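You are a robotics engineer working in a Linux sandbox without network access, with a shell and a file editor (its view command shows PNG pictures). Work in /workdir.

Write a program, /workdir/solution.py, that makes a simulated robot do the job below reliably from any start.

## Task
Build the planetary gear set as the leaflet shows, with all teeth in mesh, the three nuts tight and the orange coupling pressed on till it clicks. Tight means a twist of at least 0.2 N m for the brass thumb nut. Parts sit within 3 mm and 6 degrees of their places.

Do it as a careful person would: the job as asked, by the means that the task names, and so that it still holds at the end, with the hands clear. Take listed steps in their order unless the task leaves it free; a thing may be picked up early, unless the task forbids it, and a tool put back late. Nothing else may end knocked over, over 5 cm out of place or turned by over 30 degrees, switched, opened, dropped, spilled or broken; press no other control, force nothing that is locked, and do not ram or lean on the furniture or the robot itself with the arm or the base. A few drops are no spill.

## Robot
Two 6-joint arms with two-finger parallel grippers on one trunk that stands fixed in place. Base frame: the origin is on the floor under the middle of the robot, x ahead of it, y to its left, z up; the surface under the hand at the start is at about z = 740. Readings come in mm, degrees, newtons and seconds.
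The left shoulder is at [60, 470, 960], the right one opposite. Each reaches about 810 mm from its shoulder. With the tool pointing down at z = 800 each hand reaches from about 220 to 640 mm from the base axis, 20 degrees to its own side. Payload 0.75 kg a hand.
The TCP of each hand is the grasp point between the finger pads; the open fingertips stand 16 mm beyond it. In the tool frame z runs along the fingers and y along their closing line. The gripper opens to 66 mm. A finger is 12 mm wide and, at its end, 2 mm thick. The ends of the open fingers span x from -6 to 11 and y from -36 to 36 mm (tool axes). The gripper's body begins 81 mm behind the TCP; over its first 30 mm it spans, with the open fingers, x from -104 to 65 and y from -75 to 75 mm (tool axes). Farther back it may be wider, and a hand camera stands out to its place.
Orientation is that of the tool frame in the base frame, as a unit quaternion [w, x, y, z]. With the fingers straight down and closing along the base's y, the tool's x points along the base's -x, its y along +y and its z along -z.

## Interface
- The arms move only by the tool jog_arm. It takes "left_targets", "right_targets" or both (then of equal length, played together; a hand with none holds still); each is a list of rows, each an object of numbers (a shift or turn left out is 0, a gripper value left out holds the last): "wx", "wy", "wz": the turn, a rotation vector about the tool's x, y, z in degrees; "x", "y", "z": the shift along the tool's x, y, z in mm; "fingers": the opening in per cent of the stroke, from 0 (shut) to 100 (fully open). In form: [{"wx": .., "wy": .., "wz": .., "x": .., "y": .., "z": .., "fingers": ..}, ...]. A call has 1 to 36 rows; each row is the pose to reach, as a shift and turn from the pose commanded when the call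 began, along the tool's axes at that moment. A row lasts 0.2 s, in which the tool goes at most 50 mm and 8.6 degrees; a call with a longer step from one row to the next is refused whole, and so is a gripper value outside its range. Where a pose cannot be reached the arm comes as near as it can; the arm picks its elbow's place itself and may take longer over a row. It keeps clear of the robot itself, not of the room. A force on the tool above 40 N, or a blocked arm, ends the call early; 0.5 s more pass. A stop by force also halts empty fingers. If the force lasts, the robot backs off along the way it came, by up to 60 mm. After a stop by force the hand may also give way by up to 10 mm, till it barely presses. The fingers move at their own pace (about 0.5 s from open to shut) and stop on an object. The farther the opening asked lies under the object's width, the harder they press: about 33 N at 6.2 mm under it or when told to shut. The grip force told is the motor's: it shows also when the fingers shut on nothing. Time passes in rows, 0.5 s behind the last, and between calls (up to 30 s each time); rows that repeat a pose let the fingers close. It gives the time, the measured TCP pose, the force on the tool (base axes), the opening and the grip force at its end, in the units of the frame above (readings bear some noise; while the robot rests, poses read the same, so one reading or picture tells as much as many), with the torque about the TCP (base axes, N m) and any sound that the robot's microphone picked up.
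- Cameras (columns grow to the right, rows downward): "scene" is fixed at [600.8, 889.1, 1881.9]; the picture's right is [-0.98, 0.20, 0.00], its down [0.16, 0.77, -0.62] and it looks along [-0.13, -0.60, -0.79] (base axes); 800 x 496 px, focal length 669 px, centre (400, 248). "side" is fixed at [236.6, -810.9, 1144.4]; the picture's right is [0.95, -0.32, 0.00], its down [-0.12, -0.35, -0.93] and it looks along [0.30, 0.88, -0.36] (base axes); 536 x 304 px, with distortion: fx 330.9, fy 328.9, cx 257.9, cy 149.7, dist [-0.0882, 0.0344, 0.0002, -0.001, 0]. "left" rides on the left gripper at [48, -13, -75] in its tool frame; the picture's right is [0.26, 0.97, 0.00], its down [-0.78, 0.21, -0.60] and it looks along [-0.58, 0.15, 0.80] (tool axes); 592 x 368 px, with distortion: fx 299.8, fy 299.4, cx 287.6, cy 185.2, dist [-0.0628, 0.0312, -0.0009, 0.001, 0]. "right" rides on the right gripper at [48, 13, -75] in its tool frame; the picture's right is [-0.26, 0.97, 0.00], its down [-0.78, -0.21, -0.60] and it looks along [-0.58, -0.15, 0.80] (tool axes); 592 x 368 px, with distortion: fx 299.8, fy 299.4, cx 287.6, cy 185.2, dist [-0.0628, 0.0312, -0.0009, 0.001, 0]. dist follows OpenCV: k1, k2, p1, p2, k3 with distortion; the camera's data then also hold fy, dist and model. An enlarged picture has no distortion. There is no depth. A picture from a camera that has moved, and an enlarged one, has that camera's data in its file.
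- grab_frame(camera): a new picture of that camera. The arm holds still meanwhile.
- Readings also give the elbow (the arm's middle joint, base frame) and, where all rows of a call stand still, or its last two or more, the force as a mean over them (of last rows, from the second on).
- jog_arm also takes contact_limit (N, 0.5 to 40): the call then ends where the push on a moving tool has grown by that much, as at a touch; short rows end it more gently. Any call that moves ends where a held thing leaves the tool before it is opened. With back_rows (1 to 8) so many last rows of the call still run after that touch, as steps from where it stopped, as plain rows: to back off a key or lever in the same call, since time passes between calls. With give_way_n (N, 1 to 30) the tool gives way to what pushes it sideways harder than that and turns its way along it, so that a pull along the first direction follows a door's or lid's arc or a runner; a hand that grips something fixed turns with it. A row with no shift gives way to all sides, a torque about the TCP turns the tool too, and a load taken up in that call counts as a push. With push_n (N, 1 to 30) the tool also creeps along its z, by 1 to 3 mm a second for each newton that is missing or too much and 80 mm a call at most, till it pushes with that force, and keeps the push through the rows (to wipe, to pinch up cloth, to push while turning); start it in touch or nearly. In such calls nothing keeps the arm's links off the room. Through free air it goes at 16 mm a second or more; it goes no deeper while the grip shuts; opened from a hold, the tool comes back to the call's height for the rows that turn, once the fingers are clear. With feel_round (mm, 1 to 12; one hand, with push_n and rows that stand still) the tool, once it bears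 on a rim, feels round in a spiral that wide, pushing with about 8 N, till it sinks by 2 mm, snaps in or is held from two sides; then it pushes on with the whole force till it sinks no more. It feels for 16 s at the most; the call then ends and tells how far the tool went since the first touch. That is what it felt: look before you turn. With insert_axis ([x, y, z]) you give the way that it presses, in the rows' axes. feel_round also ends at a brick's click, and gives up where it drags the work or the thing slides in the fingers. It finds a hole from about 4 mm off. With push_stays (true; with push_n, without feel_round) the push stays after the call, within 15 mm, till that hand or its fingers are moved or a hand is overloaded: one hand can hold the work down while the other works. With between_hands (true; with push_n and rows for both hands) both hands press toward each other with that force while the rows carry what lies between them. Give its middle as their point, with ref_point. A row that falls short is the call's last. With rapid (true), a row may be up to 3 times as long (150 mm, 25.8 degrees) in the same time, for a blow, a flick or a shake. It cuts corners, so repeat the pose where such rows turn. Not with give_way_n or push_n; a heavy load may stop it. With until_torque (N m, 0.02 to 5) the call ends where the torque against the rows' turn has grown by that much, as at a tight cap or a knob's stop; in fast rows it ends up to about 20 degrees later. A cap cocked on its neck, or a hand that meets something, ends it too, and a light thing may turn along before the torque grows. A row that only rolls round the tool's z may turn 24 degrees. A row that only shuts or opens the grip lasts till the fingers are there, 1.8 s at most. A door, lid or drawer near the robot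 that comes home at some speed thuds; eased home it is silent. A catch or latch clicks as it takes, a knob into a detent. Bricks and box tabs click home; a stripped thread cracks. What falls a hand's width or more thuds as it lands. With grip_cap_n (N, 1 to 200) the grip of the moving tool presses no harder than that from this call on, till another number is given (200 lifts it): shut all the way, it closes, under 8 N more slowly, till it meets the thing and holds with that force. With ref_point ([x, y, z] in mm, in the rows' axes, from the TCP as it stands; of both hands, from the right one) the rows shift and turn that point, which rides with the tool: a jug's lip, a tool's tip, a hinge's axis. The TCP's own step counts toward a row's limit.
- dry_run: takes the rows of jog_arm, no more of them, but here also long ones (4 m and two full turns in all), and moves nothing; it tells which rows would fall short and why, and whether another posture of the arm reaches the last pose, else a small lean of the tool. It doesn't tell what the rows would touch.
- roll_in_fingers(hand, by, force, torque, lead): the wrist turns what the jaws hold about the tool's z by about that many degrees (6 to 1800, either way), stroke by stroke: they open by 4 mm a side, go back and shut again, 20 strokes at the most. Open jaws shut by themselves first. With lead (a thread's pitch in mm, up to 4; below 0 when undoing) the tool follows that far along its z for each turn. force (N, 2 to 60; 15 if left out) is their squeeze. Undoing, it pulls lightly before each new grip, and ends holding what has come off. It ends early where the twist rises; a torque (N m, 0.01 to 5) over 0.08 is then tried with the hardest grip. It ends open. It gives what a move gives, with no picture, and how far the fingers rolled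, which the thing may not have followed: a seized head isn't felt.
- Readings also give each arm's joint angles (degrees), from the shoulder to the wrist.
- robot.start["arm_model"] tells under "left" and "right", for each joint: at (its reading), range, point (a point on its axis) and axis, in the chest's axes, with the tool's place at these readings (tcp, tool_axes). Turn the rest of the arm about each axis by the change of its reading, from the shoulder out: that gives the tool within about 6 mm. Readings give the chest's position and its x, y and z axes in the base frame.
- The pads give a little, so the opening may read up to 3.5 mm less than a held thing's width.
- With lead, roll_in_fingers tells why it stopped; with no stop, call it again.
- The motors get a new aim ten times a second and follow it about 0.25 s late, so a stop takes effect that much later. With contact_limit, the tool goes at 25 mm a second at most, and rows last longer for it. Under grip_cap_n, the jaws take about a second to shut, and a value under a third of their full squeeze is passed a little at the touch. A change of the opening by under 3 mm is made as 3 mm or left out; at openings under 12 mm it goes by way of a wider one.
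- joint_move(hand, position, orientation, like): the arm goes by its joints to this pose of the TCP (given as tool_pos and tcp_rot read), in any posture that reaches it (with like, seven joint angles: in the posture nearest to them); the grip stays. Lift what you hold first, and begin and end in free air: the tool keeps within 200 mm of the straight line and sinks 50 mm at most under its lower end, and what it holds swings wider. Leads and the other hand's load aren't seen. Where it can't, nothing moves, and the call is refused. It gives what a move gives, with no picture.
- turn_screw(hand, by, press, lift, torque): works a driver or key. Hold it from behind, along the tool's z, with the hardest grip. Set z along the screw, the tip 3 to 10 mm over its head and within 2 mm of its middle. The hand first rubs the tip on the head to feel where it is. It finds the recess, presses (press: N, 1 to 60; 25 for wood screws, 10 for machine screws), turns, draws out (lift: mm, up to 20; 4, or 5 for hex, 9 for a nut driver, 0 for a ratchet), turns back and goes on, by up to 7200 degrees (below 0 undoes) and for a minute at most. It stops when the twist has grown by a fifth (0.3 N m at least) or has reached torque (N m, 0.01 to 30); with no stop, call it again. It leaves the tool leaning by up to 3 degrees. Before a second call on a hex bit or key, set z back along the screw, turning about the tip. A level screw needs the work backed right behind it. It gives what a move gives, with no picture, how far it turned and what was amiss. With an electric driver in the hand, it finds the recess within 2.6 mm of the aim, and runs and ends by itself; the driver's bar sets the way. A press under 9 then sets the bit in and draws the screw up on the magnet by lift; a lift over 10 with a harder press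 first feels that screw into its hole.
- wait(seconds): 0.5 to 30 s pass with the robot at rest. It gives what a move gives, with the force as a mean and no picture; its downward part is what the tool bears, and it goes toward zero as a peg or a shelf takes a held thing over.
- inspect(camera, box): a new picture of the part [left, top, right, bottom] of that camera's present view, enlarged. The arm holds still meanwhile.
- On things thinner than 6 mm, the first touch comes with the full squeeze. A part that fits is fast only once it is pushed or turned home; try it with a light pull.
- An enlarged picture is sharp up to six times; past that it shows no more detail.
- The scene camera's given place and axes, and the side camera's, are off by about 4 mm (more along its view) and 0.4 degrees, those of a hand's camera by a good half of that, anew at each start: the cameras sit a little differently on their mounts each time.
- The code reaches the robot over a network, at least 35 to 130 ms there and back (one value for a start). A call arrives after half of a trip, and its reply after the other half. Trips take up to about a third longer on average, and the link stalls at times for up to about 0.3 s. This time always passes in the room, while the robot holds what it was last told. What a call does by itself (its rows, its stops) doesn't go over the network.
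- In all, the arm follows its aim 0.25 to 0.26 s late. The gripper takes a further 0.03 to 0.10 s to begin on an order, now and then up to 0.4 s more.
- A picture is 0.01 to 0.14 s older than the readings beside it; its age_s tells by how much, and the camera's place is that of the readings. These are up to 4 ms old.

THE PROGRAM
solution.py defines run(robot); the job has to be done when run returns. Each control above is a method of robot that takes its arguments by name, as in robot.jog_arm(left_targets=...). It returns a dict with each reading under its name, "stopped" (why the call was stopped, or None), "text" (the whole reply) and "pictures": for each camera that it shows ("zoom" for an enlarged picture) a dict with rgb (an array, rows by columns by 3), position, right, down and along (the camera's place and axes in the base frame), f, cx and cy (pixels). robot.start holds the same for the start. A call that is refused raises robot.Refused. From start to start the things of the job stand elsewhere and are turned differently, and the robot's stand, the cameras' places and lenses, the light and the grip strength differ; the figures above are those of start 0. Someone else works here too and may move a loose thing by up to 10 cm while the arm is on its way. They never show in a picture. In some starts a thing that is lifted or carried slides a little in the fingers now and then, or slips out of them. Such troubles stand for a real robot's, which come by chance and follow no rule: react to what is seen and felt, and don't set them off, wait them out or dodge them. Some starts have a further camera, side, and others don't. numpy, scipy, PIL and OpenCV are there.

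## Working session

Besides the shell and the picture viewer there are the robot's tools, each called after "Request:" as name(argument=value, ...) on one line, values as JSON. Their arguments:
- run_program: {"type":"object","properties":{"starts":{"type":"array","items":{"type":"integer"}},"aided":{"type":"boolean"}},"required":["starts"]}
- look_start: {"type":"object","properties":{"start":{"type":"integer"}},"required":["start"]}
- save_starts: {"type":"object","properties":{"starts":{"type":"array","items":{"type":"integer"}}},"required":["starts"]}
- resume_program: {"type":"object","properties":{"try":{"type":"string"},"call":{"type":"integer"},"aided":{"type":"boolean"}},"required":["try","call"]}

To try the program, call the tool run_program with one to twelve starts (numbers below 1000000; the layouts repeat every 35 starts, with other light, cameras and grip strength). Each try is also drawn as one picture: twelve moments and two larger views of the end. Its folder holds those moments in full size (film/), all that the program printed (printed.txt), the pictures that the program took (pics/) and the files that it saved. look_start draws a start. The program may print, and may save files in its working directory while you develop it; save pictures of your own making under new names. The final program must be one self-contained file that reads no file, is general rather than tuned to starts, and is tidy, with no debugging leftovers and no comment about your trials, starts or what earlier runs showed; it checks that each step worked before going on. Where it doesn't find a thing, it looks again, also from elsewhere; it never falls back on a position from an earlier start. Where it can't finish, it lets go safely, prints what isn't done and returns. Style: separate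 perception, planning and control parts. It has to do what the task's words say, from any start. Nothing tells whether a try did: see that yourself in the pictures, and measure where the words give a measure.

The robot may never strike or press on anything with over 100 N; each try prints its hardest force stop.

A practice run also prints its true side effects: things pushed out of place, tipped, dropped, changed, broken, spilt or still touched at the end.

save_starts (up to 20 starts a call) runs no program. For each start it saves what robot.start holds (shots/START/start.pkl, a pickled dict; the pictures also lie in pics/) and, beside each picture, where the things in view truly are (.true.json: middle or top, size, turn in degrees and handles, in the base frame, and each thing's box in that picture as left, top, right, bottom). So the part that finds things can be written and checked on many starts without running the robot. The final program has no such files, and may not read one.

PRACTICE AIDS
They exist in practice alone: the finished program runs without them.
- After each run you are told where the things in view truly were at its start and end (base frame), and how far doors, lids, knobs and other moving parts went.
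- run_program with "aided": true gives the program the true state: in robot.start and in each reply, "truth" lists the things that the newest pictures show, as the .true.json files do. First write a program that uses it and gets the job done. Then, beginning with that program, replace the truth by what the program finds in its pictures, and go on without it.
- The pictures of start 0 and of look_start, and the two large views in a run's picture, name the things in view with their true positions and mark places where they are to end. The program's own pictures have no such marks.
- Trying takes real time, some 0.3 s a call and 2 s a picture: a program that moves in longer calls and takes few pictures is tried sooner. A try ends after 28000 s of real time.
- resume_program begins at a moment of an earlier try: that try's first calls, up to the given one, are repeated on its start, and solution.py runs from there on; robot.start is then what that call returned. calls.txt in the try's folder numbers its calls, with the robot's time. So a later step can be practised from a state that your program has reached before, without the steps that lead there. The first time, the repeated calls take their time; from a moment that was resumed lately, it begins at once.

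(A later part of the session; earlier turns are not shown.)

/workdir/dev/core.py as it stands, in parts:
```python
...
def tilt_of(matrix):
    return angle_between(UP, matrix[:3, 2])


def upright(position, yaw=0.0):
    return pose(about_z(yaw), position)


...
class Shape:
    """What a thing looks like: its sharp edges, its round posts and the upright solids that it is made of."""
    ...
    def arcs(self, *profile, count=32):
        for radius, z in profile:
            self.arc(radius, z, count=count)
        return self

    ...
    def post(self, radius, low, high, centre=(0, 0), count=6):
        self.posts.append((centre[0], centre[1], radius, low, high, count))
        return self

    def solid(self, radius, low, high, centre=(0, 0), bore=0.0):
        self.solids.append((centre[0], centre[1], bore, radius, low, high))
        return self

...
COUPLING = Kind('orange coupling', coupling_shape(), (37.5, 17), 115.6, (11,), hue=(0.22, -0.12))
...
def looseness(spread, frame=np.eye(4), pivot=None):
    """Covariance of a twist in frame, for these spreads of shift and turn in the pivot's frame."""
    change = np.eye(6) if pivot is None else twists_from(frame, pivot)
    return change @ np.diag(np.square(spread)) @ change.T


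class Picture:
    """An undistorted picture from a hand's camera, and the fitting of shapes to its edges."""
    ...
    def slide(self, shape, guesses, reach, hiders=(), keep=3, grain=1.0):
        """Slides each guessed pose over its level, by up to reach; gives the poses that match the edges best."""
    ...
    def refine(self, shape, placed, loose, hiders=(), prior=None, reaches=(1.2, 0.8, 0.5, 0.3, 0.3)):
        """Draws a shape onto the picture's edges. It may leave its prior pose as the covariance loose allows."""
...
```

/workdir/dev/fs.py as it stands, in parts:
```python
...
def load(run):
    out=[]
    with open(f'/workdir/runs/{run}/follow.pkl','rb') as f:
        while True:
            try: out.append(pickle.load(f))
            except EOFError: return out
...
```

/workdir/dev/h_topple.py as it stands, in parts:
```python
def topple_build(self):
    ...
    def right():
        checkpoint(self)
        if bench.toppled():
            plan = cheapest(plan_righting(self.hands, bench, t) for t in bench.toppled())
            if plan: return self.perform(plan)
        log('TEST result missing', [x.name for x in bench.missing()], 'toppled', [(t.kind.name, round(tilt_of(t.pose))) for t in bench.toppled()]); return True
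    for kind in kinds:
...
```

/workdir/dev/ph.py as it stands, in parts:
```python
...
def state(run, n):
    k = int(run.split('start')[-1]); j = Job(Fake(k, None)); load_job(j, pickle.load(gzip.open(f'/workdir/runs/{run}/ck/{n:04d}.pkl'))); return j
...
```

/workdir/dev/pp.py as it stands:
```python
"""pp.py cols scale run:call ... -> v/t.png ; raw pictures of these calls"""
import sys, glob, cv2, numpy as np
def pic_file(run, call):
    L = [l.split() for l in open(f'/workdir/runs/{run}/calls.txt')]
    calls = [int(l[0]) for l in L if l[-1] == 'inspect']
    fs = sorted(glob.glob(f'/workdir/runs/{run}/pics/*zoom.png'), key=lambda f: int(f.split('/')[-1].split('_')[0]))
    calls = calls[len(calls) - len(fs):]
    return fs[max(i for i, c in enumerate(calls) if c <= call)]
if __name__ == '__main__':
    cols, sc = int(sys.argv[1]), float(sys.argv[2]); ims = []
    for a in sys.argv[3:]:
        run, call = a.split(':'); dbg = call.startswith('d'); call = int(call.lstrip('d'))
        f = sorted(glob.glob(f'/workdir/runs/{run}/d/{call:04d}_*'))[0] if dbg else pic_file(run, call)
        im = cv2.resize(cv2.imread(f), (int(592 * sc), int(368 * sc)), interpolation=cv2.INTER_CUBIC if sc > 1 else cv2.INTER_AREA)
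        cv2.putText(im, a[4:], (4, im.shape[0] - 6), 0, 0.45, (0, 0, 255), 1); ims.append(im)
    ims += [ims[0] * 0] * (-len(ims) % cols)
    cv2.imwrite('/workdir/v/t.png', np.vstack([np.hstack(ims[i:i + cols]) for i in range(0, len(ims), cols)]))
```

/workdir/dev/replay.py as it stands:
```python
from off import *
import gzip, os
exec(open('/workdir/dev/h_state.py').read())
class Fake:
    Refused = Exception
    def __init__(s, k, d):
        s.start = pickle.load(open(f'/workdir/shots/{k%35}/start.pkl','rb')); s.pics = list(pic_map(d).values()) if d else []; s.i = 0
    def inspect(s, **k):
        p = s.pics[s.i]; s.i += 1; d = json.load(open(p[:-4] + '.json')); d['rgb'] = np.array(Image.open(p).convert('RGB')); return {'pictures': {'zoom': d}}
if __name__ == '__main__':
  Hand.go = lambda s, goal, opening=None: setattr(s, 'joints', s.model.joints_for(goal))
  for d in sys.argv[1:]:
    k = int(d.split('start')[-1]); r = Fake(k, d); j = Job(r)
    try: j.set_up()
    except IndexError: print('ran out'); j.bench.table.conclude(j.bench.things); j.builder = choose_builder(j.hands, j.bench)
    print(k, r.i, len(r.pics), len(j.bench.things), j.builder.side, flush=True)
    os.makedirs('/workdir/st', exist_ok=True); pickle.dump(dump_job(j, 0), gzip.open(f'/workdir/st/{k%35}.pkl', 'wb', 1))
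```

Request:
run_program(starts=[1,14,9,10,5,18])

```text
start 1: the program ran to its end; ended at 754 s after 455 calls; force stops 0; side effects: none; picture: runs/048_start1/film.png
truly, at the start (base frame, mm): gear housing middle [481.0, 157.0, 790.0], turned -93.0 degrees; large bearing middle [362.0, 578.0, 746.0], turned -2.0 degrees; planet carrier middle [451.0, 393.0, 762.0], turned 17.0 degrees; planet pin middle [664.0, 554.0, 756.0], turned 63.0 degrees; bronze bush middle [634.0, 187.0, 749.0], turned 168.0 degrees; planet gear middle [376.0, 503.0, 748.0], turned 103.0 degrees; planet pin middle [592.0, 316.0, 756.0], turned -123.0 degrees; bronze bush middle [368.0, 384.0, 749.0], turned -138.0 degrees; planet gear middle [284.0, 470.0, 748.0], turned -98.0 degrees; planet pin middle [590.0, 162.0, 756.0], turned -52.0 degrees; bronze bush middle [363.0, 181.0, 749.0], turned 62.0 degrees; planet gear middle [353.0, 254.0, 748.0], turned 53.0 degrees; ring gear middle [546.0, -64.0, 749.0], turned 13.0 degrees; sun gear shaft middle [279.0, 390.0, 775.0], turned -138.0 degrees; carrier top middle [427.0, -276.0, 745.0], turned 95.0 degrees; housing cover middle [347.0, -86.0, 756.0], turned 148.0 degrees
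truly, at the end (base frame, mm): gear housing middle [481.0, 157.0, 790.0], turned -93.0 degrees; large bearing middle [362.0, 578.0, 746.0], turned -2.0 degrees; planet carrier middle [364.0, 385.0, 774.0], turned 170.0 degrees; planet pin middle [477.0, 380.0, 756.0], turned 139.0 degrees; bronze bush middle [499.0, 571.0, 749.0], turned 54.0 degrees; planet gear middle [376.0, 503.0, 748.0], turned 103.0 degrees; planet pin middle [592.0, 316.0, 756.0], turned -123.0 degrees; bronze bush middle [366.0, 385.0, 749.0], turned -140.0 degrees; planet gear middle [284.0, 470.0, 748.0], turned -98.0 degrees; planet pin middle [590.0, 162.0, 756.0], turned -52.0 degrees; bronze bush middle [363.0, 181.0, 749.0], turned 62.0 degrees; planet gear middle [353.0, 254.0, 748.0], turned 53.0 degrees; ring gear middle [546.0, -64.0, 749.0], turned 13.0 degrees; sun gear shaft middle [465.0, 509.0, 775.0], turned -35.0 degrees; carrier top middle [427.0, -276.0, 745.0], turned 95.0 degrees; housing cover middle [347.0, -86.0, 756.0], turned 148.0 degrees
Not mounted: large bearing, planet carrier, planet pin, bronze bush, planet gear, ring gear, sun gear shaft, carrier top, housing cover, small bearing, thumb nut, orange coupling.

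start 14: the program ran to its end; ended at 625 s after 381 calls; force stops 0; side effects: none; picture: runs/048_start14/film.png
truly, at the start (base frame, mm): gear housing middle [456.0, 91.0, 790.0], turned 83.0 degrees; large bearing middle [469.0, 314.0, 746.0], turned 87.0 degrees; planet carrier middle [578.0, 534.0, 762.0], turned 180.0 degrees; planet pin middle [317.0, 342.0, 756.0], turned -105.0 degrees; bronze bush middle [433.0, 380.0, 749.0], turned -28.0 degrees; planet gear middle [460.0, 560.0, 748.0], turned 174.0 degrees; planet pin middle [602.0, 188.0, 756.0], turned -22.0 degrees; bronze bush middle [685.0, 407.0, 749.0], turned -161.0 degrees; planet gear middle [374.0, 305.0, 748.0], turned -110.0 degrees; planet pin middle [402.0, 443.0, 756.0], turned -55.0 degrees; bronze bush middle [302.0, 383.0, 749.0], turned -179.0 degrees; planet gear middle [475.0, 437.0, 748.0], turned -178.0 degrees; ring gear middle [538.0, -135.0, 749.0], turned -61.0 degrees; sun gear shaft middle [292.0, 16.0, 775.0], turned 51.0 degrees; carrier top middle [610.0, -278.0, 745.0], turned -80.0 degrees; housing cover middle [355.0, -115.0, 756.0], turned -90.0 degrees
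truly, at the end (base frame, mm): gear housing middle [456.0, 91.0, 790.0], turned 83.0 degrees; large bearing middle [469.0, 314.0, 746.0], turned 87.0 degrees; planet carrier middle [629.0, 615.0, 762.0], turned 35.0 degrees; planet pin middle [317.0, 342.0, 756.0], turned -105.0 degrees; bronze bush middle [433.0, 380.0, 749.0], turned -28.0 degrees; planet gear middle [460.0, 560.0, 748.0], turned 174.0 degrees; planet pin middle [491.0, 500.0, 756.0], turned -163.0 degrees; bronze bush middle [508.0, 547.0, 749.0], turned 20.0 degrees; planet gear middle [374.0, 305.0, 748.0], turned -110.0 degrees; planet pin middle [402.0, 443.0, 756.0], turned -55.0 degrees; bronze bush middle [302.0, 383.0, 749.0], turned -179.0 degrees; planet gear middle [475.0, 437.0, 748.0], turned -178.0 degrees; ring gear middle [538.0, -135.0, 749.0], turned -61.0 degrees; sun gear shaft middle [423.0, -307.0, 752.0], turned 42.0 degrees; carrier top middle [610.0, -278.0, 745.0], turned -80.0 degrees; housing cover middle [355.0, -115.0, 756.0], turned -90.0 degrees
Not mounted: large bearing, planet carrier, planet pin, bronze bush, planet gear, ring gear, sun gear shaft, carrier top, housing cover, small bearing, thumb nut, orange coupling.

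start 9: the program ran to its end; ended at 970 s after 550 calls; force stops 0; side effects: none; picture: runs/048_start9/film.png
truly, at the start (base frame, mm): gear housing middle [505.0, 218.0, 790.0], turned 93.0 degrees; large bearing middle [287.0, 228.0, 746.0], turned 103.0 degrees; planet carrier middle [653.0, 601.0, 762.0], turned -29.0 degrees; planet pin middle [402.0, 633.0, 756.0], turned 156.0 degrees; bronze bush middle [371.0, 292.0, 749.0], turned 52.0 degrees; planet gear middle [288.0, 440.0, 748.0], turned 147.0 degrees; planet pin middle [322.0, 642.0, 756.0], turned -147.0 degrees; bronze bush middle [321.0, 520.0, 749.0], turned -85.0 degrees; planet gear middle [508.0, 362.0, 748.0], turned 103.0 degrees; planet pin middle [411.0, 543.0, 756.0], turned -3.0 degrees; bronze bush middle [371.0, 486.0, 749.0], turned -36.0 degrees; planet gear middle [641.0, 503.0, 748.0], turned -27.0 degrees; ring gear middle [529.0, 24.0, 749.0], turned 3.0 degrees; sun gear shaft middle [425.0, 450.0, 775.0], turned 169.0 degrees; carrier top middle [677.0, -108.0, 745.0], turned 144.0 degrees; housing cover middle [346.0, 16.0, 756.0], turned -103.0 degrees
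truly, at the end (base frame, mm): 
Trying again: the thumb nut is not where it was.
Not mounted: large bearing, planet carrier, planet pin, bronze bush, planet gear, ring gear, sun gear shaft, carrier top, housing cover, small bearing, thumb nut, orange coupling.

start 10: the program ran to its end; ended at 543 s after 335 calls; force stops 0; side effects: none; picture: runs/048_start10/film.png
truly, at the start (base frame, mm): gear housing middle [472.0, 23.0, 790.0], turned -86.0 degrees; large bearing middle [438.0, 204.0, 746.0], turned 54.0 degrees; planet carrier middle [717.0, 413.0, 762.0], turned 180.0 degrees; planet pin middle [606.0, 47.0, 756.0], turned 14.0 degrees; bronze bush middle [635.0, 357.0, 749.0], turned 129.0 degrees; planet gear middle [342.0, 119.0, 748.0], turned 43.0 degrees; planet pin middle [448.0, 296.0, 756.0], turned 42.0 degrees; bronze bush middle [641.0, 267.0, 749.0], turned 144.0 degrees; planet gear middle [327.0, 40.0, 748.0], turned 138.0 degrees; planet pin middle [635.0, 30.0, 756.0], turned -104.0 degrees; bronze bush middle [487.0, 516.0, 749.0], turned -110.0 degrees; planet gear middle [416.0, 407.0, 748.0], turned -51.0 degrees; ring gear middle [512.0, -171.0, 749.0], turned 172.0 degrees; sun gear shaft middle [271.0, 149.0, 775.0], turned -106.0 degrees; carrier top middle [444.0, -366.0, 745.0], turned 107.0 degrees; housing cover middle [330.0, -160.0, 756.0], turned -84.0 degrees
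truly, at the end (base frame, mm): gear housing middle [472.0, 23.0, 790.0], turned -86.0 degrees; large bearing middle [438.0, 204.0, 746.0], turned 54.0 degrees; planet carrier middle [494.0, 547.0, 762.0], turned -161.0 degrees; planet pin middle [606.0, 47.0, 756.0], turned 14.0 degrees; bronze bush middle [635.0, 357.0, 749.0], turned 129.0 degrees; planet gear middle [342.0, 119.0, 748.0], turned 43.0 degrees; planet pin middle [434.0, 269.0, 756.0], turned -113.0 degrees; bronze bush middle [502.0, 500.0, 749.0], turned -31.0 degrees; planet gear middle [327.0, 40.0, 748.0], turned 138.0 degrees; planet pin middle [635.0, 30.0, 756.0], turned -104.0 degrees; bronze bush middle [487.0, 516.0, 749.0], turned -110.0 degrees; planet gear middle [416.0, 407.0, 748.0], turned -51.0 degrees; ring gear middle [512.0, -171.0, 749.0], turned 172.0 degrees; sun gear shaft middle [271.0, 149.0, 775.0], turned -106.0 degrees; carrier top middle [444.0, -366.0, 745.0], turned 107.0 degrees; housing cover middle [330.0, -160.0, 756.0], turned -84.0 degrees
Trying again: the orange coupling is not where it was.
Not mounted: large bearing, planet carrier, planet pin, bronze bush, planet gear, ring gear, sun gear shaft, carrier top, housing cover, small bearing, thumb nut, orange coupling.

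start 5: the program ran to its end; ended at 1323 s after 734 calls; force stops 0; side effects: none; picture: runs/048_start5/film.png
truly, at the start (base frame, mm): gear housing middle [516.0, -10.0, 790.0], turned -83.0 degrees; large bearing middle [455.0, 314.0, 746.0], turned -2.0 degrees; planet carrier middle [672.0, 276.0, 762.0], turned 14.0 degrees; planet pin middle [480.0, 255.0, 756.0], turned -140.0 degrees; bronze bush middle [367.0, 88.0, 749.0], turned 97.0 degrees; planet gear middle [397.0, 391.0, 748.0], turned 33.0 degrees; planet pin middle [373.0, 127.0, 756.0], turned 163.0 degrees; bronze bush middle [271.0, 133.0, 749.0], turned -154.0 degrees; planet gear middle [668.0, 378.0, 748.0], turned -21.0 degrees; planet pin middle [418.0, 229.0, 756.0], turned 178.0 degrees; bronze bush middle [614.0, 114.0, 749.0], turned 148.0 degrees; planet gear middle [350.0, 32.0, 748.0], turned -69.0 degrees; ring gear middle [555.0, -187.0, 749.0], turned -89.0 degrees; sun gear shaft middle [426.0, 177.0, 775.0], turned -133.0 degrees; carrier top middle [617.0, -370.0, 745.0], turned -102.0 degrees; housing cover middle [360.0, -264.0, 756.0], turned 79.0 degrees
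truly, at the end (base frame, mm): gear housing middle [516.0, -10.0, 790.0], turned -83.0 degrees; large bearing middle [455.0, 314.0, 746.0], turned -2.0 degrees; planet carrier middle [672.0, 276.0, 762.0], turned 14.0 degrees; planet pin middle [546.0, 406.0, 756.0], turned -156.0 degrees; bronze bush middle [367.0, 88.0, 749.0], turned 97.0 degrees; planet gear middle [397.0, 391.0, 748.0], turned 33.0 degrees; planet pin middle [373.0, 127.0, 756.0], turned 163.0 degrees; bronze bush middle [475.0, 551.0, 749.0], turned 9.0 degrees; planet gear middle [668.0, 378.0, 748.0], turned -21.0 degrees; planet pin middle [418.0, 229.0, 756.0], turned 178.0 degrees; bronze bush middle [614.0, 114.0, 749.0], turned 148.0 degrees; planet gear middle [350.0, 32.0, 748.0], turned -69.0 degrees; ring gear middle [555.0, -187.0, 749.0], turned -89.0 degrees; sun gear shaft middle [475.0, 427.0, 775.0], turned -103.0 degrees; carrier top middle [617.0, -370.0, 745.0], turned -102.0 degrees; housing cover middle [360.0, -264.0, 756.0], turned 79.0 degrees
Trying again: the planet carrier is not where it was.
Trying again: the sun gear shaft is not where it was.
Not mounted: large bearing, planet carrier, planet pin, bronze bush, planet gear, ring gear, sun gear shaft, carrier top, housing cover, small bearing, thumb nut, orange coupling.

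start 18: the program ran to its end; ended at 1140 s after 630 calls; force stops 0; side effects: none; picture: runs/048_start18/film.png
truly, at the start (base frame, mm): gear housing middle [609.0, 64.0, 790.0], turned 144.0 degrees; large bearing middle [475.0, 354.0, 746.0], turned -152.0 degrees; planet carrier middle [762.0, 246.0, 762.0], turned 105.0 degrees; planet pin middle [443.0, 164.0, 756.0], turned -67.0 degrees; bronze bush middle [577.0, 393.0, 749.0], turned -127.0 degrees; planet gear middle [409.0, -5.0, 748.0], turned 143.0 degrees; planet pin middle [458.0, 2.0, 756.0], turned 112.0 degrees; bronze bush middle [524.0, 244.0, 749.0], turned 127.0 degrees; planet gear middle [414.0, 250.0, 748.0], turned -159.0 degrees; planet pin middle [469.0, 228.0, 756.0], turned -171.0 degrees; bronze bush middle [503.0, 470.0, 749.0], turned 151.0 degrees; planet gear middle [402.0, 396.0, 748.0], turned 101.0 degrees; ring gear middle [617.0, -150.0, 749.0], turned -93.0 degrees; sun gear shaft middle [581.0, 265.0, 775.0], turned -11.0 degrees; carrier top middle [655.0, -318.0, 745.0], turned 148.0 degrees; housing cover middle [453.0, -148.0, 756.0], turned -87.0 degrees
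truly, at the end (base frame, mm): gear housing middle [609.0, 64.0, 790.0], turned 144.0 degrees; large bearing middle [475.0, 354.0, 746.0], turned -152.0 degrees; planet carrier middle [762.0, 246.0, 762.0], turned 105.0 degrees; planet pin middle [443.0, 164.0, 756.0], turned -67.0 degrees; bronze bush middle [577.0, 393.0, 749.0], turned -127.0 degrees; planet gear middle [409.0, -5.0, 748.0], turned 143.0 degrees; planet pin middle [497.0, 308.0, 745.0], turned -40.0 degrees; bronze bush middle [524.0, 244.0, 749.0], turned 127.0 degrees; planet gear middle [525.0, 513.0, 748.0], turned 84.0 degrees; planet pin middle [469.0, 228.0, 756.0], turned -171.0 degrees; bronze bush middle [476.0, 481.0, 749.0], turned -80.0 degrees; planet gear middle [402.0, 396.0, 748.0], turned 101.0 degrees; ring gear middle [617.0, -150.0, 749.0], turned -93.0 degrees; sun gear shaft middle [581.0, 268.0, 775.0], turned -11.0 degrees; carrier top middle [655.0, -318.0, 745.0], turned 148.0 degrees; housing cover middle [453.0, -148.0, 756.0], turned -87.0 degrees
Trying again: the planet pin is not where it was.
Trying again: the planet pin is not where it was.
Trying again: the planet pin is not where it was.
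Trying again: the planet pin is not where it was.
Trying again: the planet pin is not where it was.
Trying again: the planet pin is not where it was.
Trying again: the planet pin is not where it was.
Trying again: the planet pin is not where it was.
Trying again: the planet pin is not where it was.
Trying again: the planet pin is not where it was.
Trying again: the planet pin is not where it was.
Trying again: the planet pin is not where it was.
Trying again: the planet pin is not where it was.
Trying again: the planet pin is not where it was.
Trying again: the sun gear shaft slipped out of the fingers.
Not mounted: large bearing, planet carrier, planet pin, bronze bush, planet gear, ring gear, sun gear shaft, carrier top, housing cover, small bearing, thumb nut, orange coupling.
```

```bash
cd /workdir; for s in 1 14 9 10 5 18; do echo "== $s"; awk '/TEST/{on=1} on' runs/048_start$s/log.txt | grep -E "TEST|CARRY|MISHAP|Trace|Error" | sed -E 's/  +/ /g; s/^ //; s/cost [0-9.]+ //; s/-> \([-0-9 ]+\)//; s/result missing/RES/; s/toppled //; s/planet |bronze |thumb |orange | gear shaft//g' | cut -d' ' -f1,3- | cut -c1-70 | awk '{printf "%s; ", $0} /RES/{print ""}'; done | cut -c1-600
```

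```text
== 1
109 TEST drop bush tilt 69 height 56 (481 559); 114 CARRY left bush (470 561) head -6 lean 0  tilt 104>104; 132 CARRY left bush (496 565) head -114 lean 50  tilt 104>14; 151 TEST RES [] []; 
160 TEST drop sun tilt 83 height 121 (459 511); 166 TEST RES [] []; 
174 TEST drop nut tilt 74 height 52 (340 121); 178 TEST RES [] []; 
188 TEST drop coupling tilt 82 height 120 (389 -190); 192 CARRY right coupling (384 -150) head 95 lean 18  tilt 59>0; 209 TEST RES [] []; 
218 TEST drop carrier tilt 44 height 87 (443 420); 387 TEST RES ['carrier'] []; 
395 TEST drop pin tilt 69 height 55 (472 370); 400 CARRY left pin (470 370) head -7 lean 0  tilt 90>90; 417 CARRY left pin (480 383) head 53 lean 44  tilt 91>1; 438 TEST RES ['carrier'] []; 
448 TEST drop small bearing tilt 93 height 75 (512 -330); 454 TEST RES ['carrier'] []; 
== 14
96 TEST drop sun tilt 70 height 99 (490 -340); 228 TEST RES ['sun'] []; 
238 TEST drop nut tilt 80 height 117 (451 241); 244 TEST RES ['sun'] []; 
255 TEST drop coupling tilt 120 height 124 (481 -310); 275 TEST RES ['sun'] [('coupling', 60)]; 
284 TEST drop carrier tilt 46 height 86 (589 539); 289 TEST RES ['sun'] []; 
298 TEST drop pin tilt 69 height 53 (520 538); 307 CARRY left pin (487 549) head -18 lean 0  tilt 91>91; 329 CARRY left pin (525 544) head -108 lean 44  tilt 90>0; 350 TEST RES ['sun'] []; 
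359 TEST drop bush tilt 95 height 75 (551 522); 365 TEST RES ['sun'] []; 
375 TEST drop nut tilt 94 height 77 (441 -231); 380 TEST RES ['sun'] []; 
== 9
99 TEST drop coupling tilt 70 height 101 (370 170); 104 TEST RES [] []; 
112 TEST drop carrier tilt 46 height 90 (462 590); 117 TEST RES ['pin'] []; 
125 TEST drop pin tilt 67 height 95 (470 561); 249 CARRY left pin (446 490) head -104 lean 44  tilt 90>0; 310 CARRY left pin (356 655) head -9 lean 0  tilt 92>92; 358 CARRY left pin (477 674) head -25 lean 44  tilt 92>2; 376 TEST RES [] []; 
385 TEST drop bush tilt 84 height 121 (360 131); 390 CARRY left bush (375 190) head -104 lean 6  tilt 104>104; 407 CARRY left bush (438 75) head -17 lean 47  tilt 105>15; 425 TEST RES [] []; 
434 TEST drop sun tilt 69 height 97 (460 429); 535 TEST RES ['sun'] []; 
544 TEST drop gear tilt 94 height 73 (471 580); 549 TEST RES ['sun'] []; 
== 10
103 TEST drop carrier tilt 45 height 93 (571 530); 108 TEST RES [] []; 
117 TEST drop pin tilt 83 height 122 (460 269); 132 CARRY left pin (485 202) head -69 lean 44  tilt 91>1; 150 TEST RES [] []; 
160 TEST drop bush tilt 94 height 72 (531 470); 304 TEST RES ['bush', 'sun'] []; 
304 TEST no plan sun; 312 TEST drop nut tilt 68 height 56 (462 328); 318 TEST RES ['bush', 'sun'] []; 
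329 TEST drop small bearing tilt 119 height 122 (541 -350); 334 TEST RES ['bush', 'sun'] []; 
== 5
111 TEST drop pin tilt 84 height 124 (510 430); 244 TEST RES ['pin'] []; 
253 TEST drop bush tilt 85 height 126 (509 431); 260 TEST RES ['pin'] []; 
269 TEST drop sun tilt 84 height 122 (512 431); 283 CARRY left sun (523 429) head -37 lean 0  tilt 102>102; 398 CARRY left sun (539 310) head -1 lean 36  tilt 103>13; 400 !! MISHAP the sun is not where it was; 420 CARRY left sun (527 399) head -119 lean 41  tilt 102>12; 440 TEST RES ['pin'] []; 
449 TEST drop nut tilt 84 height 125 (500 -360); 453 CARRY right nut (508 -376) head -48 lean 50  tilt 180>90; 470 CARRY right nut (449 -377) head -93 lean 50  tilt 90>0; 487 TEST RES ['pin'] []; 
496 TEST drop coupling tilt 69 height 64 (441 153); 604 CARRY left coupling (406 142) head -31 lean 0  tilt 61>61; 624 CARRY left coupling (467 182) head 60 lean 18  tilt 60>0; 643 CARRY left pin (571 367) head -46 lean 0  tilt 90>90; 663 CARRY left pin (609 385) head -61 lean 44  tilt 91>1; 683 TEST RES [] []; 
692 TEST drop nut tilt 83 height 122 (500 -361); 696 CARRY right nut (513 -386) head 85 lean 50  tilt 180>90; 715 CARRY right nut (549 -406) head -94 lean 50  tilt 87>0; 733 TEST RES [] []; 
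== 18
94 TEST drop pin tilt 95 height 124 (470 279); 98 CARRY left pin (485 298) head 50 lean 0  tilt 90>90; 100 !! MISHAP the pin is not where it was; 133 CARRY left pin (507 325) head 50 lean 0  tilt 90>90; 135 !! MISHAP the pin is not where it was; 167 CARRY left pin (507 324) head 50 lean 0  tilt 90>90; 169 !! MISHAP the pin is not where it was; 201 CARRY left pin (507 324) head 50 lean 0  tilt 90>90; 203 !! MISHAP the pin is not where it was; 235 CARRY left pin (507 324) head 50 lean 0  tilt 90>90; 237 !! MISHAP the pin is not where it was; 269 CARRY left pin (507 324) head 50 lean 0  tilt 90>9
574 TEST drop coupling tilt 70 height 64 (509 -430); 579 CARRY right coupling (411 -415) head 114 lean 47  tilt 178>88; 597 CARRY right coupling (470 -406) head 84 lean 44  tilt 89>0; 614 TEST RES [] []; 
614 TEST no plan carrier; 624 TEST drop gear tilt 84 height 124 (541 502); 629 TEST RES [] []; 
```

```bash
cd /workdir; W=190 dev/lg 048_start14 96 125 | grep identify | head -6; echo; W=190 dev/lg 048_start9 434 460 | grep identify | head -6; echo; W=190 dev/lg 048_start5 111 135 | grep identify | head -6; echo; W=190 dev/lg 048_start18 94 140 | grep -E "identify|loose" | head -12; echo; W=190 dev/lg 048_start9 112 140 | grep identify | head -6;  echo; W=190 dev/lg 048_start14 255 275 | grep identify | head -6; echo; W=190 dev/lg 048_start10 160 304 | grep identify | cut -c1-110| head -12
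```

```text
 100 149.6 identify (524 -616) a345 r76 None | TOPPLED102 sun gear shaft 0.29 n57 thumb nut 0.24 n80 planet gear 0.17 n86 0.5s
 108 162.8 identify (430 -307) a1568 r42 None | thumb nut 0.36 n80 bronze bush 0.33 n98 planet pin 0.30 n83 0.7s
 111 166.6 identify (434 -303) a1535 r44 None | thumb nut 0.35 n80 bronze bush 0.30 n99 planet pin 0.29 n82 0.6s
 112 166.6 identify (565 -106) a833 r67 None | TOPPLED102 sun gear shaft 0.52 n34 thumb nut 0.48 n50 bronze bush 0.44 n34 0.5s
 115 170.9 identify (404 -105) a251 r28 None | TOPPLED102 sun gear shaft 0.29 n44 thumb nut 0.15 n27 sun gear shaft 0.12 n92 0.3s
 116 170.9 identify (536 -81) a153 r19 None | TOPPLED102 sun gear shaft 0.48 n28 thumb nut 0.42 n67 planet pin 0.30 n70 0.3s

 442 769.9 identify (671 243) a538 r35 None | TOPPLED102 sun gear shaft 0.71 n22 thumb nut 0.42 n80 bronze bush 0.41 n99 0.5s
 446 774.2 identify (417 362) a1496 r43 None | thumb nut 0.31 n80 planet gear 0.30 n89 sun gear shaft 0.29 n141 0.8s
 447 774.2 identify (596 55) a117 r12 None | TOPPLED102 sun gear shaft 0.33 n22 bronze bush 0.25 n48 planet pin 0.24 n57 0.3s
 450 778.1 identify (417 366) a1551 r44 None | TOPPLED102 sun gear shaft 0.32 n87 planet pin 0.29 n82 thumb nut 0.29 n80 0.8s
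 455 786.1 identify (389 573) a145 r15 None | planet pin 0.32 n78 bronze bush 0.32 n35 planet gear 0.24 n79 0.4s
 458 789.6 identify (672 238) a246 r24 None | TOPPLED102 sun gear shaft 0.53 n34 planet gear 0.47 n84 thumb nut 0.47 n80 0.3s

 116 174.8 identify (552 375) a1036 r37 None | TOPPLED89 planet pin 0.41 n62 thumb nut 0.28 n80 bronze bush 0.27 n100 0.7s
 119 179.0 identify (725 485) a374 r32 None | TOPPLED90 planet pin 0.24 n93 planet gear 0.17 n83 carrier top 0.13 n178 0.4s
 120 179.0 identify (840 456) a46 r9 None | TOPPLED90 planet pin 0.27 n95 planet pin 0.19 n76 thumb nut 0.18 n80 0.1s
 123 184.7 identify (555 366) a885 r37 None | TOPPLED90 planet pin 0.40 n93 planet pin 0.36 n82 thumb nut 0.27 n80 0.6s

 98 153.8 identify (496 312) a304 r20 planet pin [-0.13, 0.25] | TOPPLED90 planet pin 0.47 n90 bronze bush 0.21 n102 planet pin 0.20 n82 0.4s
 100 163.7 loose 0.28 [2.8 1. 2.5 5.8 -4.6 0.2]
 103 168.7 identify (496 313) a315 r20 None | TOPPLED90 planet pin 0.45 n90 planet pin 0.24 n82 bronze bush 0.21 n101 0.4s
 106 172.5 identify (494 312) a326 r20 None | TOPPLED90 planet pin 0.23 n55 bronze bush 0.19 n100 thumb nut 0.18 n80 0.6s
 128 210.0 identify (495 310) a388 r20 None | planet pin 0.48 n64 planet pin 0.46 n60 planet pin 0.44 n60 0.6s
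 129 210.0 identify (731 246) a292 r23 None | bronze bush 0.40 n25 TOPPLED90 planet pin 0.35 n20 thumb nut 0.32 n31 0.3s
 132 214.2 identify (494 312) a371 r21 planet pin [-0.04, 0.12] | TOPPLED90 planet pin 0.50 n91 bronze bush 0.22 n100 planet pin 0.20 n82 0.6s
 133 214.2 identify (446 113) a166 r16 thumb nut [0.09, -0.66] | thumb nut 0.69 n76 planet gear 0.28 n80 bronze bush 0.18 n86 0.3s
 135 223.2 loose 0.33 [1.3 0.6 0.5 0.4 -1.4 -0.]
 138 227.7 identify (497 314) a314 r21 None | TOPPLED91 planet pin 0.31 n92 planet pin 0.25 n81 bronze bush 0.24 n104 0.9s

 116 192.0 identify (382 601) a2552 r54 planet carrier [-0.16, 0.3] | planet carrier 0.63 n227 planet pin 0.45 n81 bronze bush 0.39 n106 1.3s
 117 192.0 identify (341 657) a483 r22 None | planet pin 0.26 n82 bronze bush 0.25 n96 planet carrier 0.22 n197 0.4s
 129 215.7 identify (341 654) a618 r25 None | bronze bush 0.23 n99 TOPPLED90 planet pin 0.21 n95 planet carrier 0.21 n212 0.5s
 130 215.7 identify (449 508) a367 r21 None | TOPPLED91 planet pin 0.28 n94 bronze bush 0.21 n106 thumb nut 0.21 n80 0.7s
 133 220.3 identify (448 507) a384 r20 None | TOPPLED91 planet pin 0.39 n93 planet pin 0.23 n82 thumb nut 0.19 n80 0.9s

 260 400.6 identify (554 -615) a50 r20 None | bronze bush 0.07 n99 thumb nut 0.07 n80 planet pin 0.06 n79 0.1s
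 263 404.0 identify (425 -305) a1618 r43 None | thumb nut 0.30 n80 bronze bush 0.29 n101 planet pin 0.28 n82 0.9s
 269 413.8 identify (425 -315) a1552 r45 None | planet pin 0.42 n82 thumb nut 0.35 n80 bronze bush 0.32 n99 1.0s
 272 417.9 identify (466 -129) a865 r28 orange coupling [0.31, -0.23] | TOPPLED60 orange coupling 0.66 n120 TOPPLED102 sun gear shaft 0.28 n46 thumb nut 0.24 n75 0.9s
 273 417.9 identify (489 -547) a20202 r179 None | ring gear 0.13 n168 0.1s
 274 417.9 identify (212 -106) a19436 r182 None | ring gear 0.16 n94 0.2s

 164 269.2 identify (499 499) a369 r18 bronze bush [0.21, -0.38] | bronze bush 0.65 n106 TOPPLED180 bronze bus
 165 269.2 identify (483 515) a420 r18 bronze bush [0.21, -0.38] | bronze bush 0.71 n106 TOPPLED179 bronze bus
 166 269.2 identify (547 418) a256 r30 None | TOPPLED104 bronze bush 0.20 n152 planet pin 0.16 n82 planet gear
 169 274.6 identify (500 497) a379 r16 bronze bush [0.22, -0.39] | bronze bush 0.67 n99 thumb nut 0.28 n80 TOP
 170 274.6 identify (483 516) a430 r17 bronze bush [0.21, -0.41] | bronze bush 0.70 n99 planet pin 0.41 n82 pl
 171 274.6 identify (548 420) a237 r29 None | TOPPLED107 bronze bush 0.41 n150 planet pin 0.17 n81 planet gear
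 174 281.7 identify (500 501) a427 r17 bronze bush [0.23, -0.4] | bronze bush 0.80 n106 TOPPLED180 bronze bush
 178 286.4 identify (563 -158) a536 r26 None | thumb nut 0.40 n43 planet pin 0.33 n63 TOPPLED104 bronze bush 0
 179 286.4 identify (480 517) a505 r19 bronze bush [0.23, -0.37] | bronze bush 0.69 n99 planet pin 0.39 n82 th
 180 286.4 identify (499 498) a484 r18 bronze bush [0.22, -0.37] | bronze bush 0.70 n99 planet pin 0.43 n82 th
 181 286.4 identify (444 225) a218 r18 None | planet pin 0.28 n82 planet gear 0.28 n80 small bearing 0.23 n108
 182 286.4 identify (370 321) a129 r14 thumb nut [0.04, -0.59] | thumb nut 0.82 n76 planet gear 0.31 n82 plane
```

```bash
cd /workdir; python dev/pp.py 3 0.8 048_start14:108 048_start9:446 048_start5:116 048_start18:d98 048_start18:d100 048_start9:130 048_start14:d272 048_start5:d400 048_start1:d114
```

```text
(no output)
```

View /workdir/v/t.png

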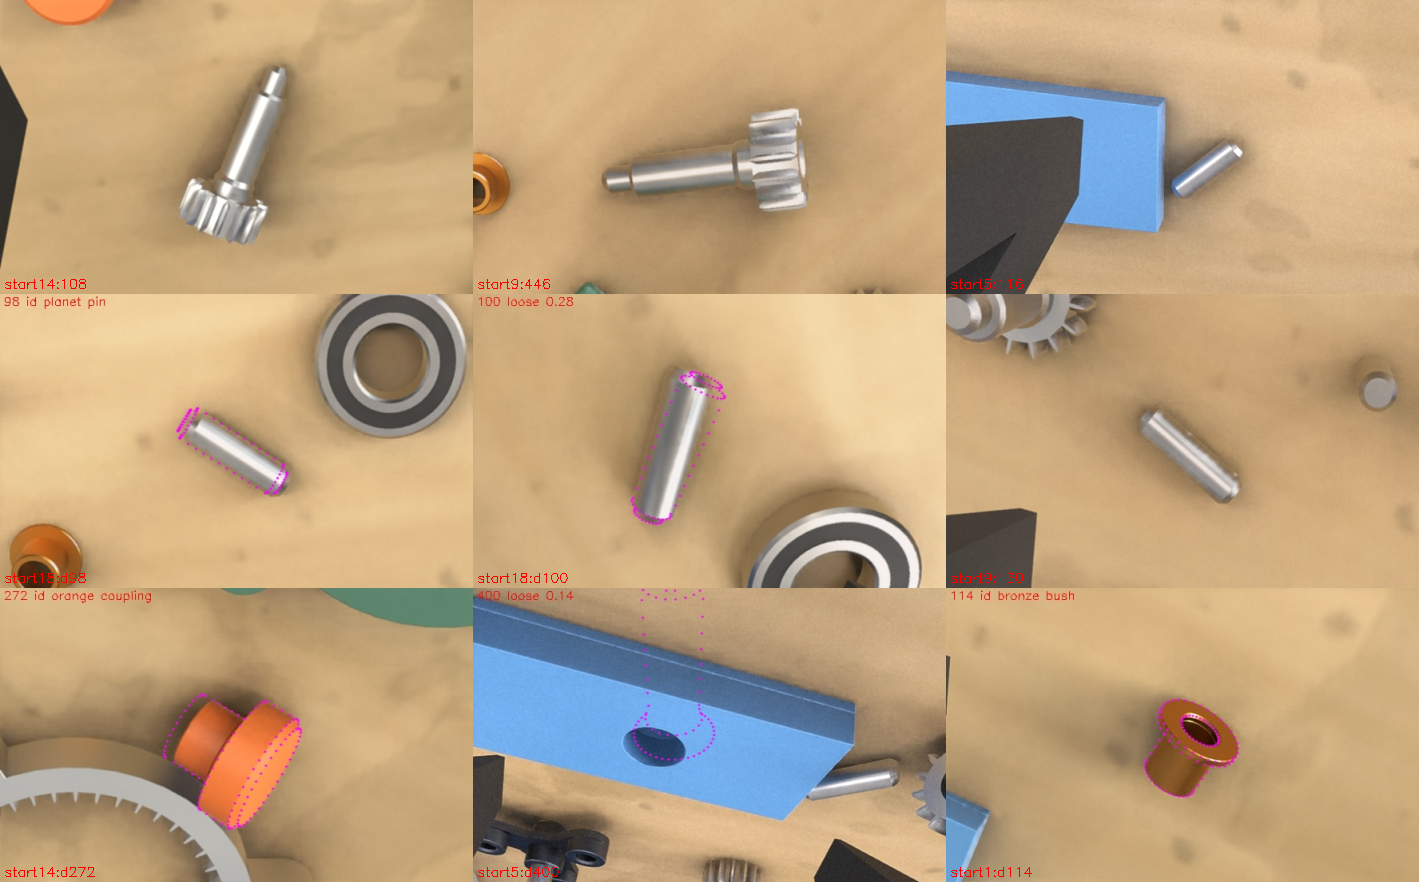

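```bash
cd /workdir; ls runs/048_start18/d | awk -F_ '$1>=575 && $1<=612' | tr '\n' ' '; python dev/pp.py 3 0.8 048_start1:194 048_start5:626 048_start18:581 048_start18:599 048_start18:d599 048_start18:d581; W=150 dev/lg 048_start18 575 614 | grep -E "identify|loose|held|grip"; W=150 dev/lg 048_start10 182 304 | grep identify | grep -v None | cut -c1-90 | head -20
```

```text
0578_id.jpg 0579_id.jpg 0581_loose.jpg 0586_held.jpg 0588_held.jpg 0596_id.jpg 0597_id.jpg 0599_loose.jpg 0604_held.jpg 0606_held.jpg  578 1023.1 identify (414 -415) a1125 r29 orange coupling [0.15, -0.04] | TOPPLED178 orange coupling 0.52 n120 planet pin 0.43 n81 orange coupling 0.3
 579 1023.1 identify (497 -664) a36 r8 None | thumb nut 0.08 n80 bronze bush 0.07 n99 planet pin 0.04 n80 0.1s
 581 1038.0 loose 0.51 [-0.2 1.1 0. 0.1 1.9 -5.9]
 584 1041.9 gripped w 36.4 F 33.1 err [0.4 0. -0.]
 586 1043.8 held 0.43 n118 [-1.5 -0.1 -0.4 -0.3 1. 0.1]
 588 1051.0 held 0.48 n119 [1.1 0.7 0.6 0.3 -1. -0.1]
 596 1063.1 identify (471 -421) a982 r26 orange coupling [0.24, -0.15] | TOPPLED89 orange coupling 0.57 n138 planet gear 0.21 n88 bronze bush 0.21 n10
 597 1063.1 identify (480 -664) a40 r9 None | bronze bush 0.07 n99 thumb nut 0.06 n80 planet pin 0.04 n82 0.1s
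 599 1075.3 loose 0.77 [-0.1 0.6 -1. 0.3 0.4 0.]
 602 1079.9 gripped w 36.0 F 32.7 err [1.2 0.3 0.2]
 604 1081.7 held 0.81 n92 [0.8 0. 0.5 0.4 0.1 -0.]
 606 1089.2 held 0.86 n92 [0.1 -0.2 -0. -0.3 -0.1 0.]
 614 1101.1 identify (473 -409) a1431 r30 orange coupling [0.22, -0.1] | orange coupling 0.83 n106 TOPPLED180 orange coupling 0.24 n127 planet pin 0.2
 182 286.4 identify (370 321) a129 r14 thumb nut [0.04, -0.59] | thumb nut 0.82 n76 planet
 189 297.8 identify (481 517) a355 r18 bronze bush [0.23, -0.37] | bronze bush 0.68 n99 pl
 190 297.8 identify (498 501) a420 r18 bronze bush [0.22, -0.37] | bronze bush 0.72 n98 pl
 199 310.3 identify (480 518) a478 r20 bronze bush [0.23, -0.36] | bronze bush 0.65 n99 pl
 200 310.3 identify (498 497) a437 r18 bronze bush [0.22, -0.36] | bronze bush 0.68 n99 pl
 275 429.3 identify (483 516) a376 r17 bronze bush [0.22, -0.38] | bronze bush 0.76 n106 T
 276 429.3 identify (498 500) a381 r17 bronze bush [0.22, -0.37] | bronze bush 0.66 n106 p
 282 434.9 identify (449 212) a176 r19 large bearing [-0.13, 0.23] | large bearing 0.79 n1
 285 442.4 identify (277 161) a123 r15 planet gear [-0.01, 0.07] | planet gear 0.60 n54 th
 291 452.2 identify (480 517) a390 r17 bronze bush [0.23, -0.37] | bronze bush 0.69 n99 pl
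 292 452.2 identify (498 499) a397 r17 bronze bush [0.22, -0.37] | bronze bush 0.69 n99 pl
 295 456.3 identify (482 517) a397 r17 bronze bush [0.24, -0.4] | bronze bush 0.77 n106 pl
 296 456.3 identify (499 501) a409 r17 bronze bush [0.23, -0.38] | bronze bush 0.79 n106 p
 303 471.5 identify (484 517) a406 r17 bronze bush [0.12, -0.35] | bronze bush 0.69 n98 TO
 304 471.5 identify (502 498) a379 r16 bronze bush [0.17, -0.39] | bronze bush 0.61 n102 T
```

View /workdir/v/t.png

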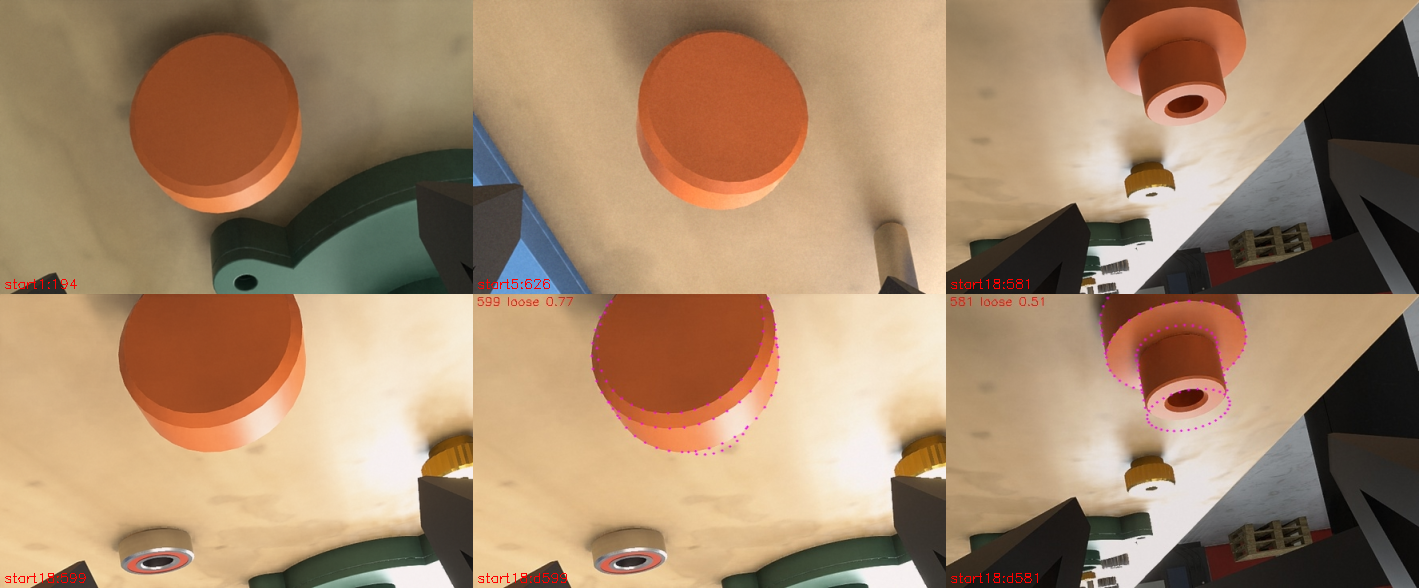

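```bash
cd /workdir/dev; cat > t_cp.py <<'E'
from ph import *
def st(run,n):
    return state(run,max(c for c in (int(f[-8:-4]) for f in glob.glob(f'/workdir/runs/{run}/ck/*')) if c<=n))
def pic(j,run,n,side):
    p = pic_file(run, n); d = json.load(open(p[:-4] + '.json')); d['rgb'] = np.array(Image.open(p).convert('RGB'))
    return Picture(d,[h for h in j.hands if h.side==side][0].model,66)
if __name__=='__main__':
  j=st('048_start18',580); t=[t for t in j.bench.things if t.kind is COUPLING][0]; j2=st('048_start14',276); t2=[t for t in j2.bench.things if t.kind is COUPLING][0]
  P=[(pic(j,'048_start18',578,'right'),t.pose),(pic(j,'048_start18',581,'right'),t.pose),(pic(j2,'048_start14',272,'right'),t2.pose)]
  res=[]
  for z0 in (0,1,2):
   for h in (14,15,16,17):
    for r in (10,10.5,11):
      for R in (18.2,18.75):
        sh=Shape().arcs((16.75,29),(18.75,27),(R,h),count=40).post(18.75,h+1,26,count=3).arcs((r-0.5,z0),(r,h),(5.5,z0)).post(r,2,13).solid(16.75,27,29).solid(18.75,h+.3,27).solid(r,z0+.3,h)
        fs=[max((p.refine(sh,s,looseness((5,5,1.5,3,3,5),s,upright(s[:3,3])),reaches=(2,1.2,.8,.5,.3,.3)) for s in p.slide(sh,[g],8,keep=2)),key=merit_of) for p,g in P]
        res.append((round(np.mean([f.score for f in fs]),3),z0,h,r,R,[round(f.score,2) for f in fs],[round(tilt_of(f.pose)) for f in fs]))
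  for x in sorted(res,key=lambda x:-x[0])[:8]: print(x)
E
OMP_NUM_THREADS=1 python t_cp.py
```

```text
(np.float64(0.593), 0, 17, 10.5, 18.75, [0.53, 0.59, 0.66], [178, 180, 60])
(np.float64(0.59), 1, 17, 10.5, 18.75, [0.53, 0.58, 0.66], [179, 180, 60])
(np.float64(0.588), 0, 17, 10.5, 18.2, [0.53, 0.61, 0.62], [179, 180, 60])
(np.float64(0.568), 1, 14, 10.5, 18.75, [0.54, 0.63, 0.53], [178, 180, 60])
(np.float64(0.567), 2, 16, 11, 18.75, [0.54, 0.61, 0.55], [178, 180, 60])
(np.float64(0.565), 1, 17, 11, 18.75, [0.55, 0.46, 0.68], [178, 180, 60])
(np.float64(0.562), 0, 16, 10.5, 18.2, [0.53, 0.59, 0.57], [179, 180, 60])
(np.float64(0.562), 0, 17, 11, 18.75, [0.56, 0.45, 0.68], [178, 180, 60])
```

```bash
cd /workdir; python dev/pp.py 2 1.2 048_start18:578 048_start18:581 048_start14:272 048_start18:596; grep -h -A8 '"orange coupling"' shots/1/pics/*left.true.json shots/1/*.true.json 2>/dev/null | tr -d ' \n' | cut -c1-300; python - <<'E'
import json,glob
for f in glob.glob('/workdir/shots/*/**/*.true.json',recursive=True)[:40]:
    d=json.load(open(f)); d=d if isinstance(d,list) else d.get('things',d)
    for t in d:
        if isinstance(t,dict) and 'coupling' in str(t.get('name')): print(t); raise SystemExit
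E
```

```text
(no output)
```

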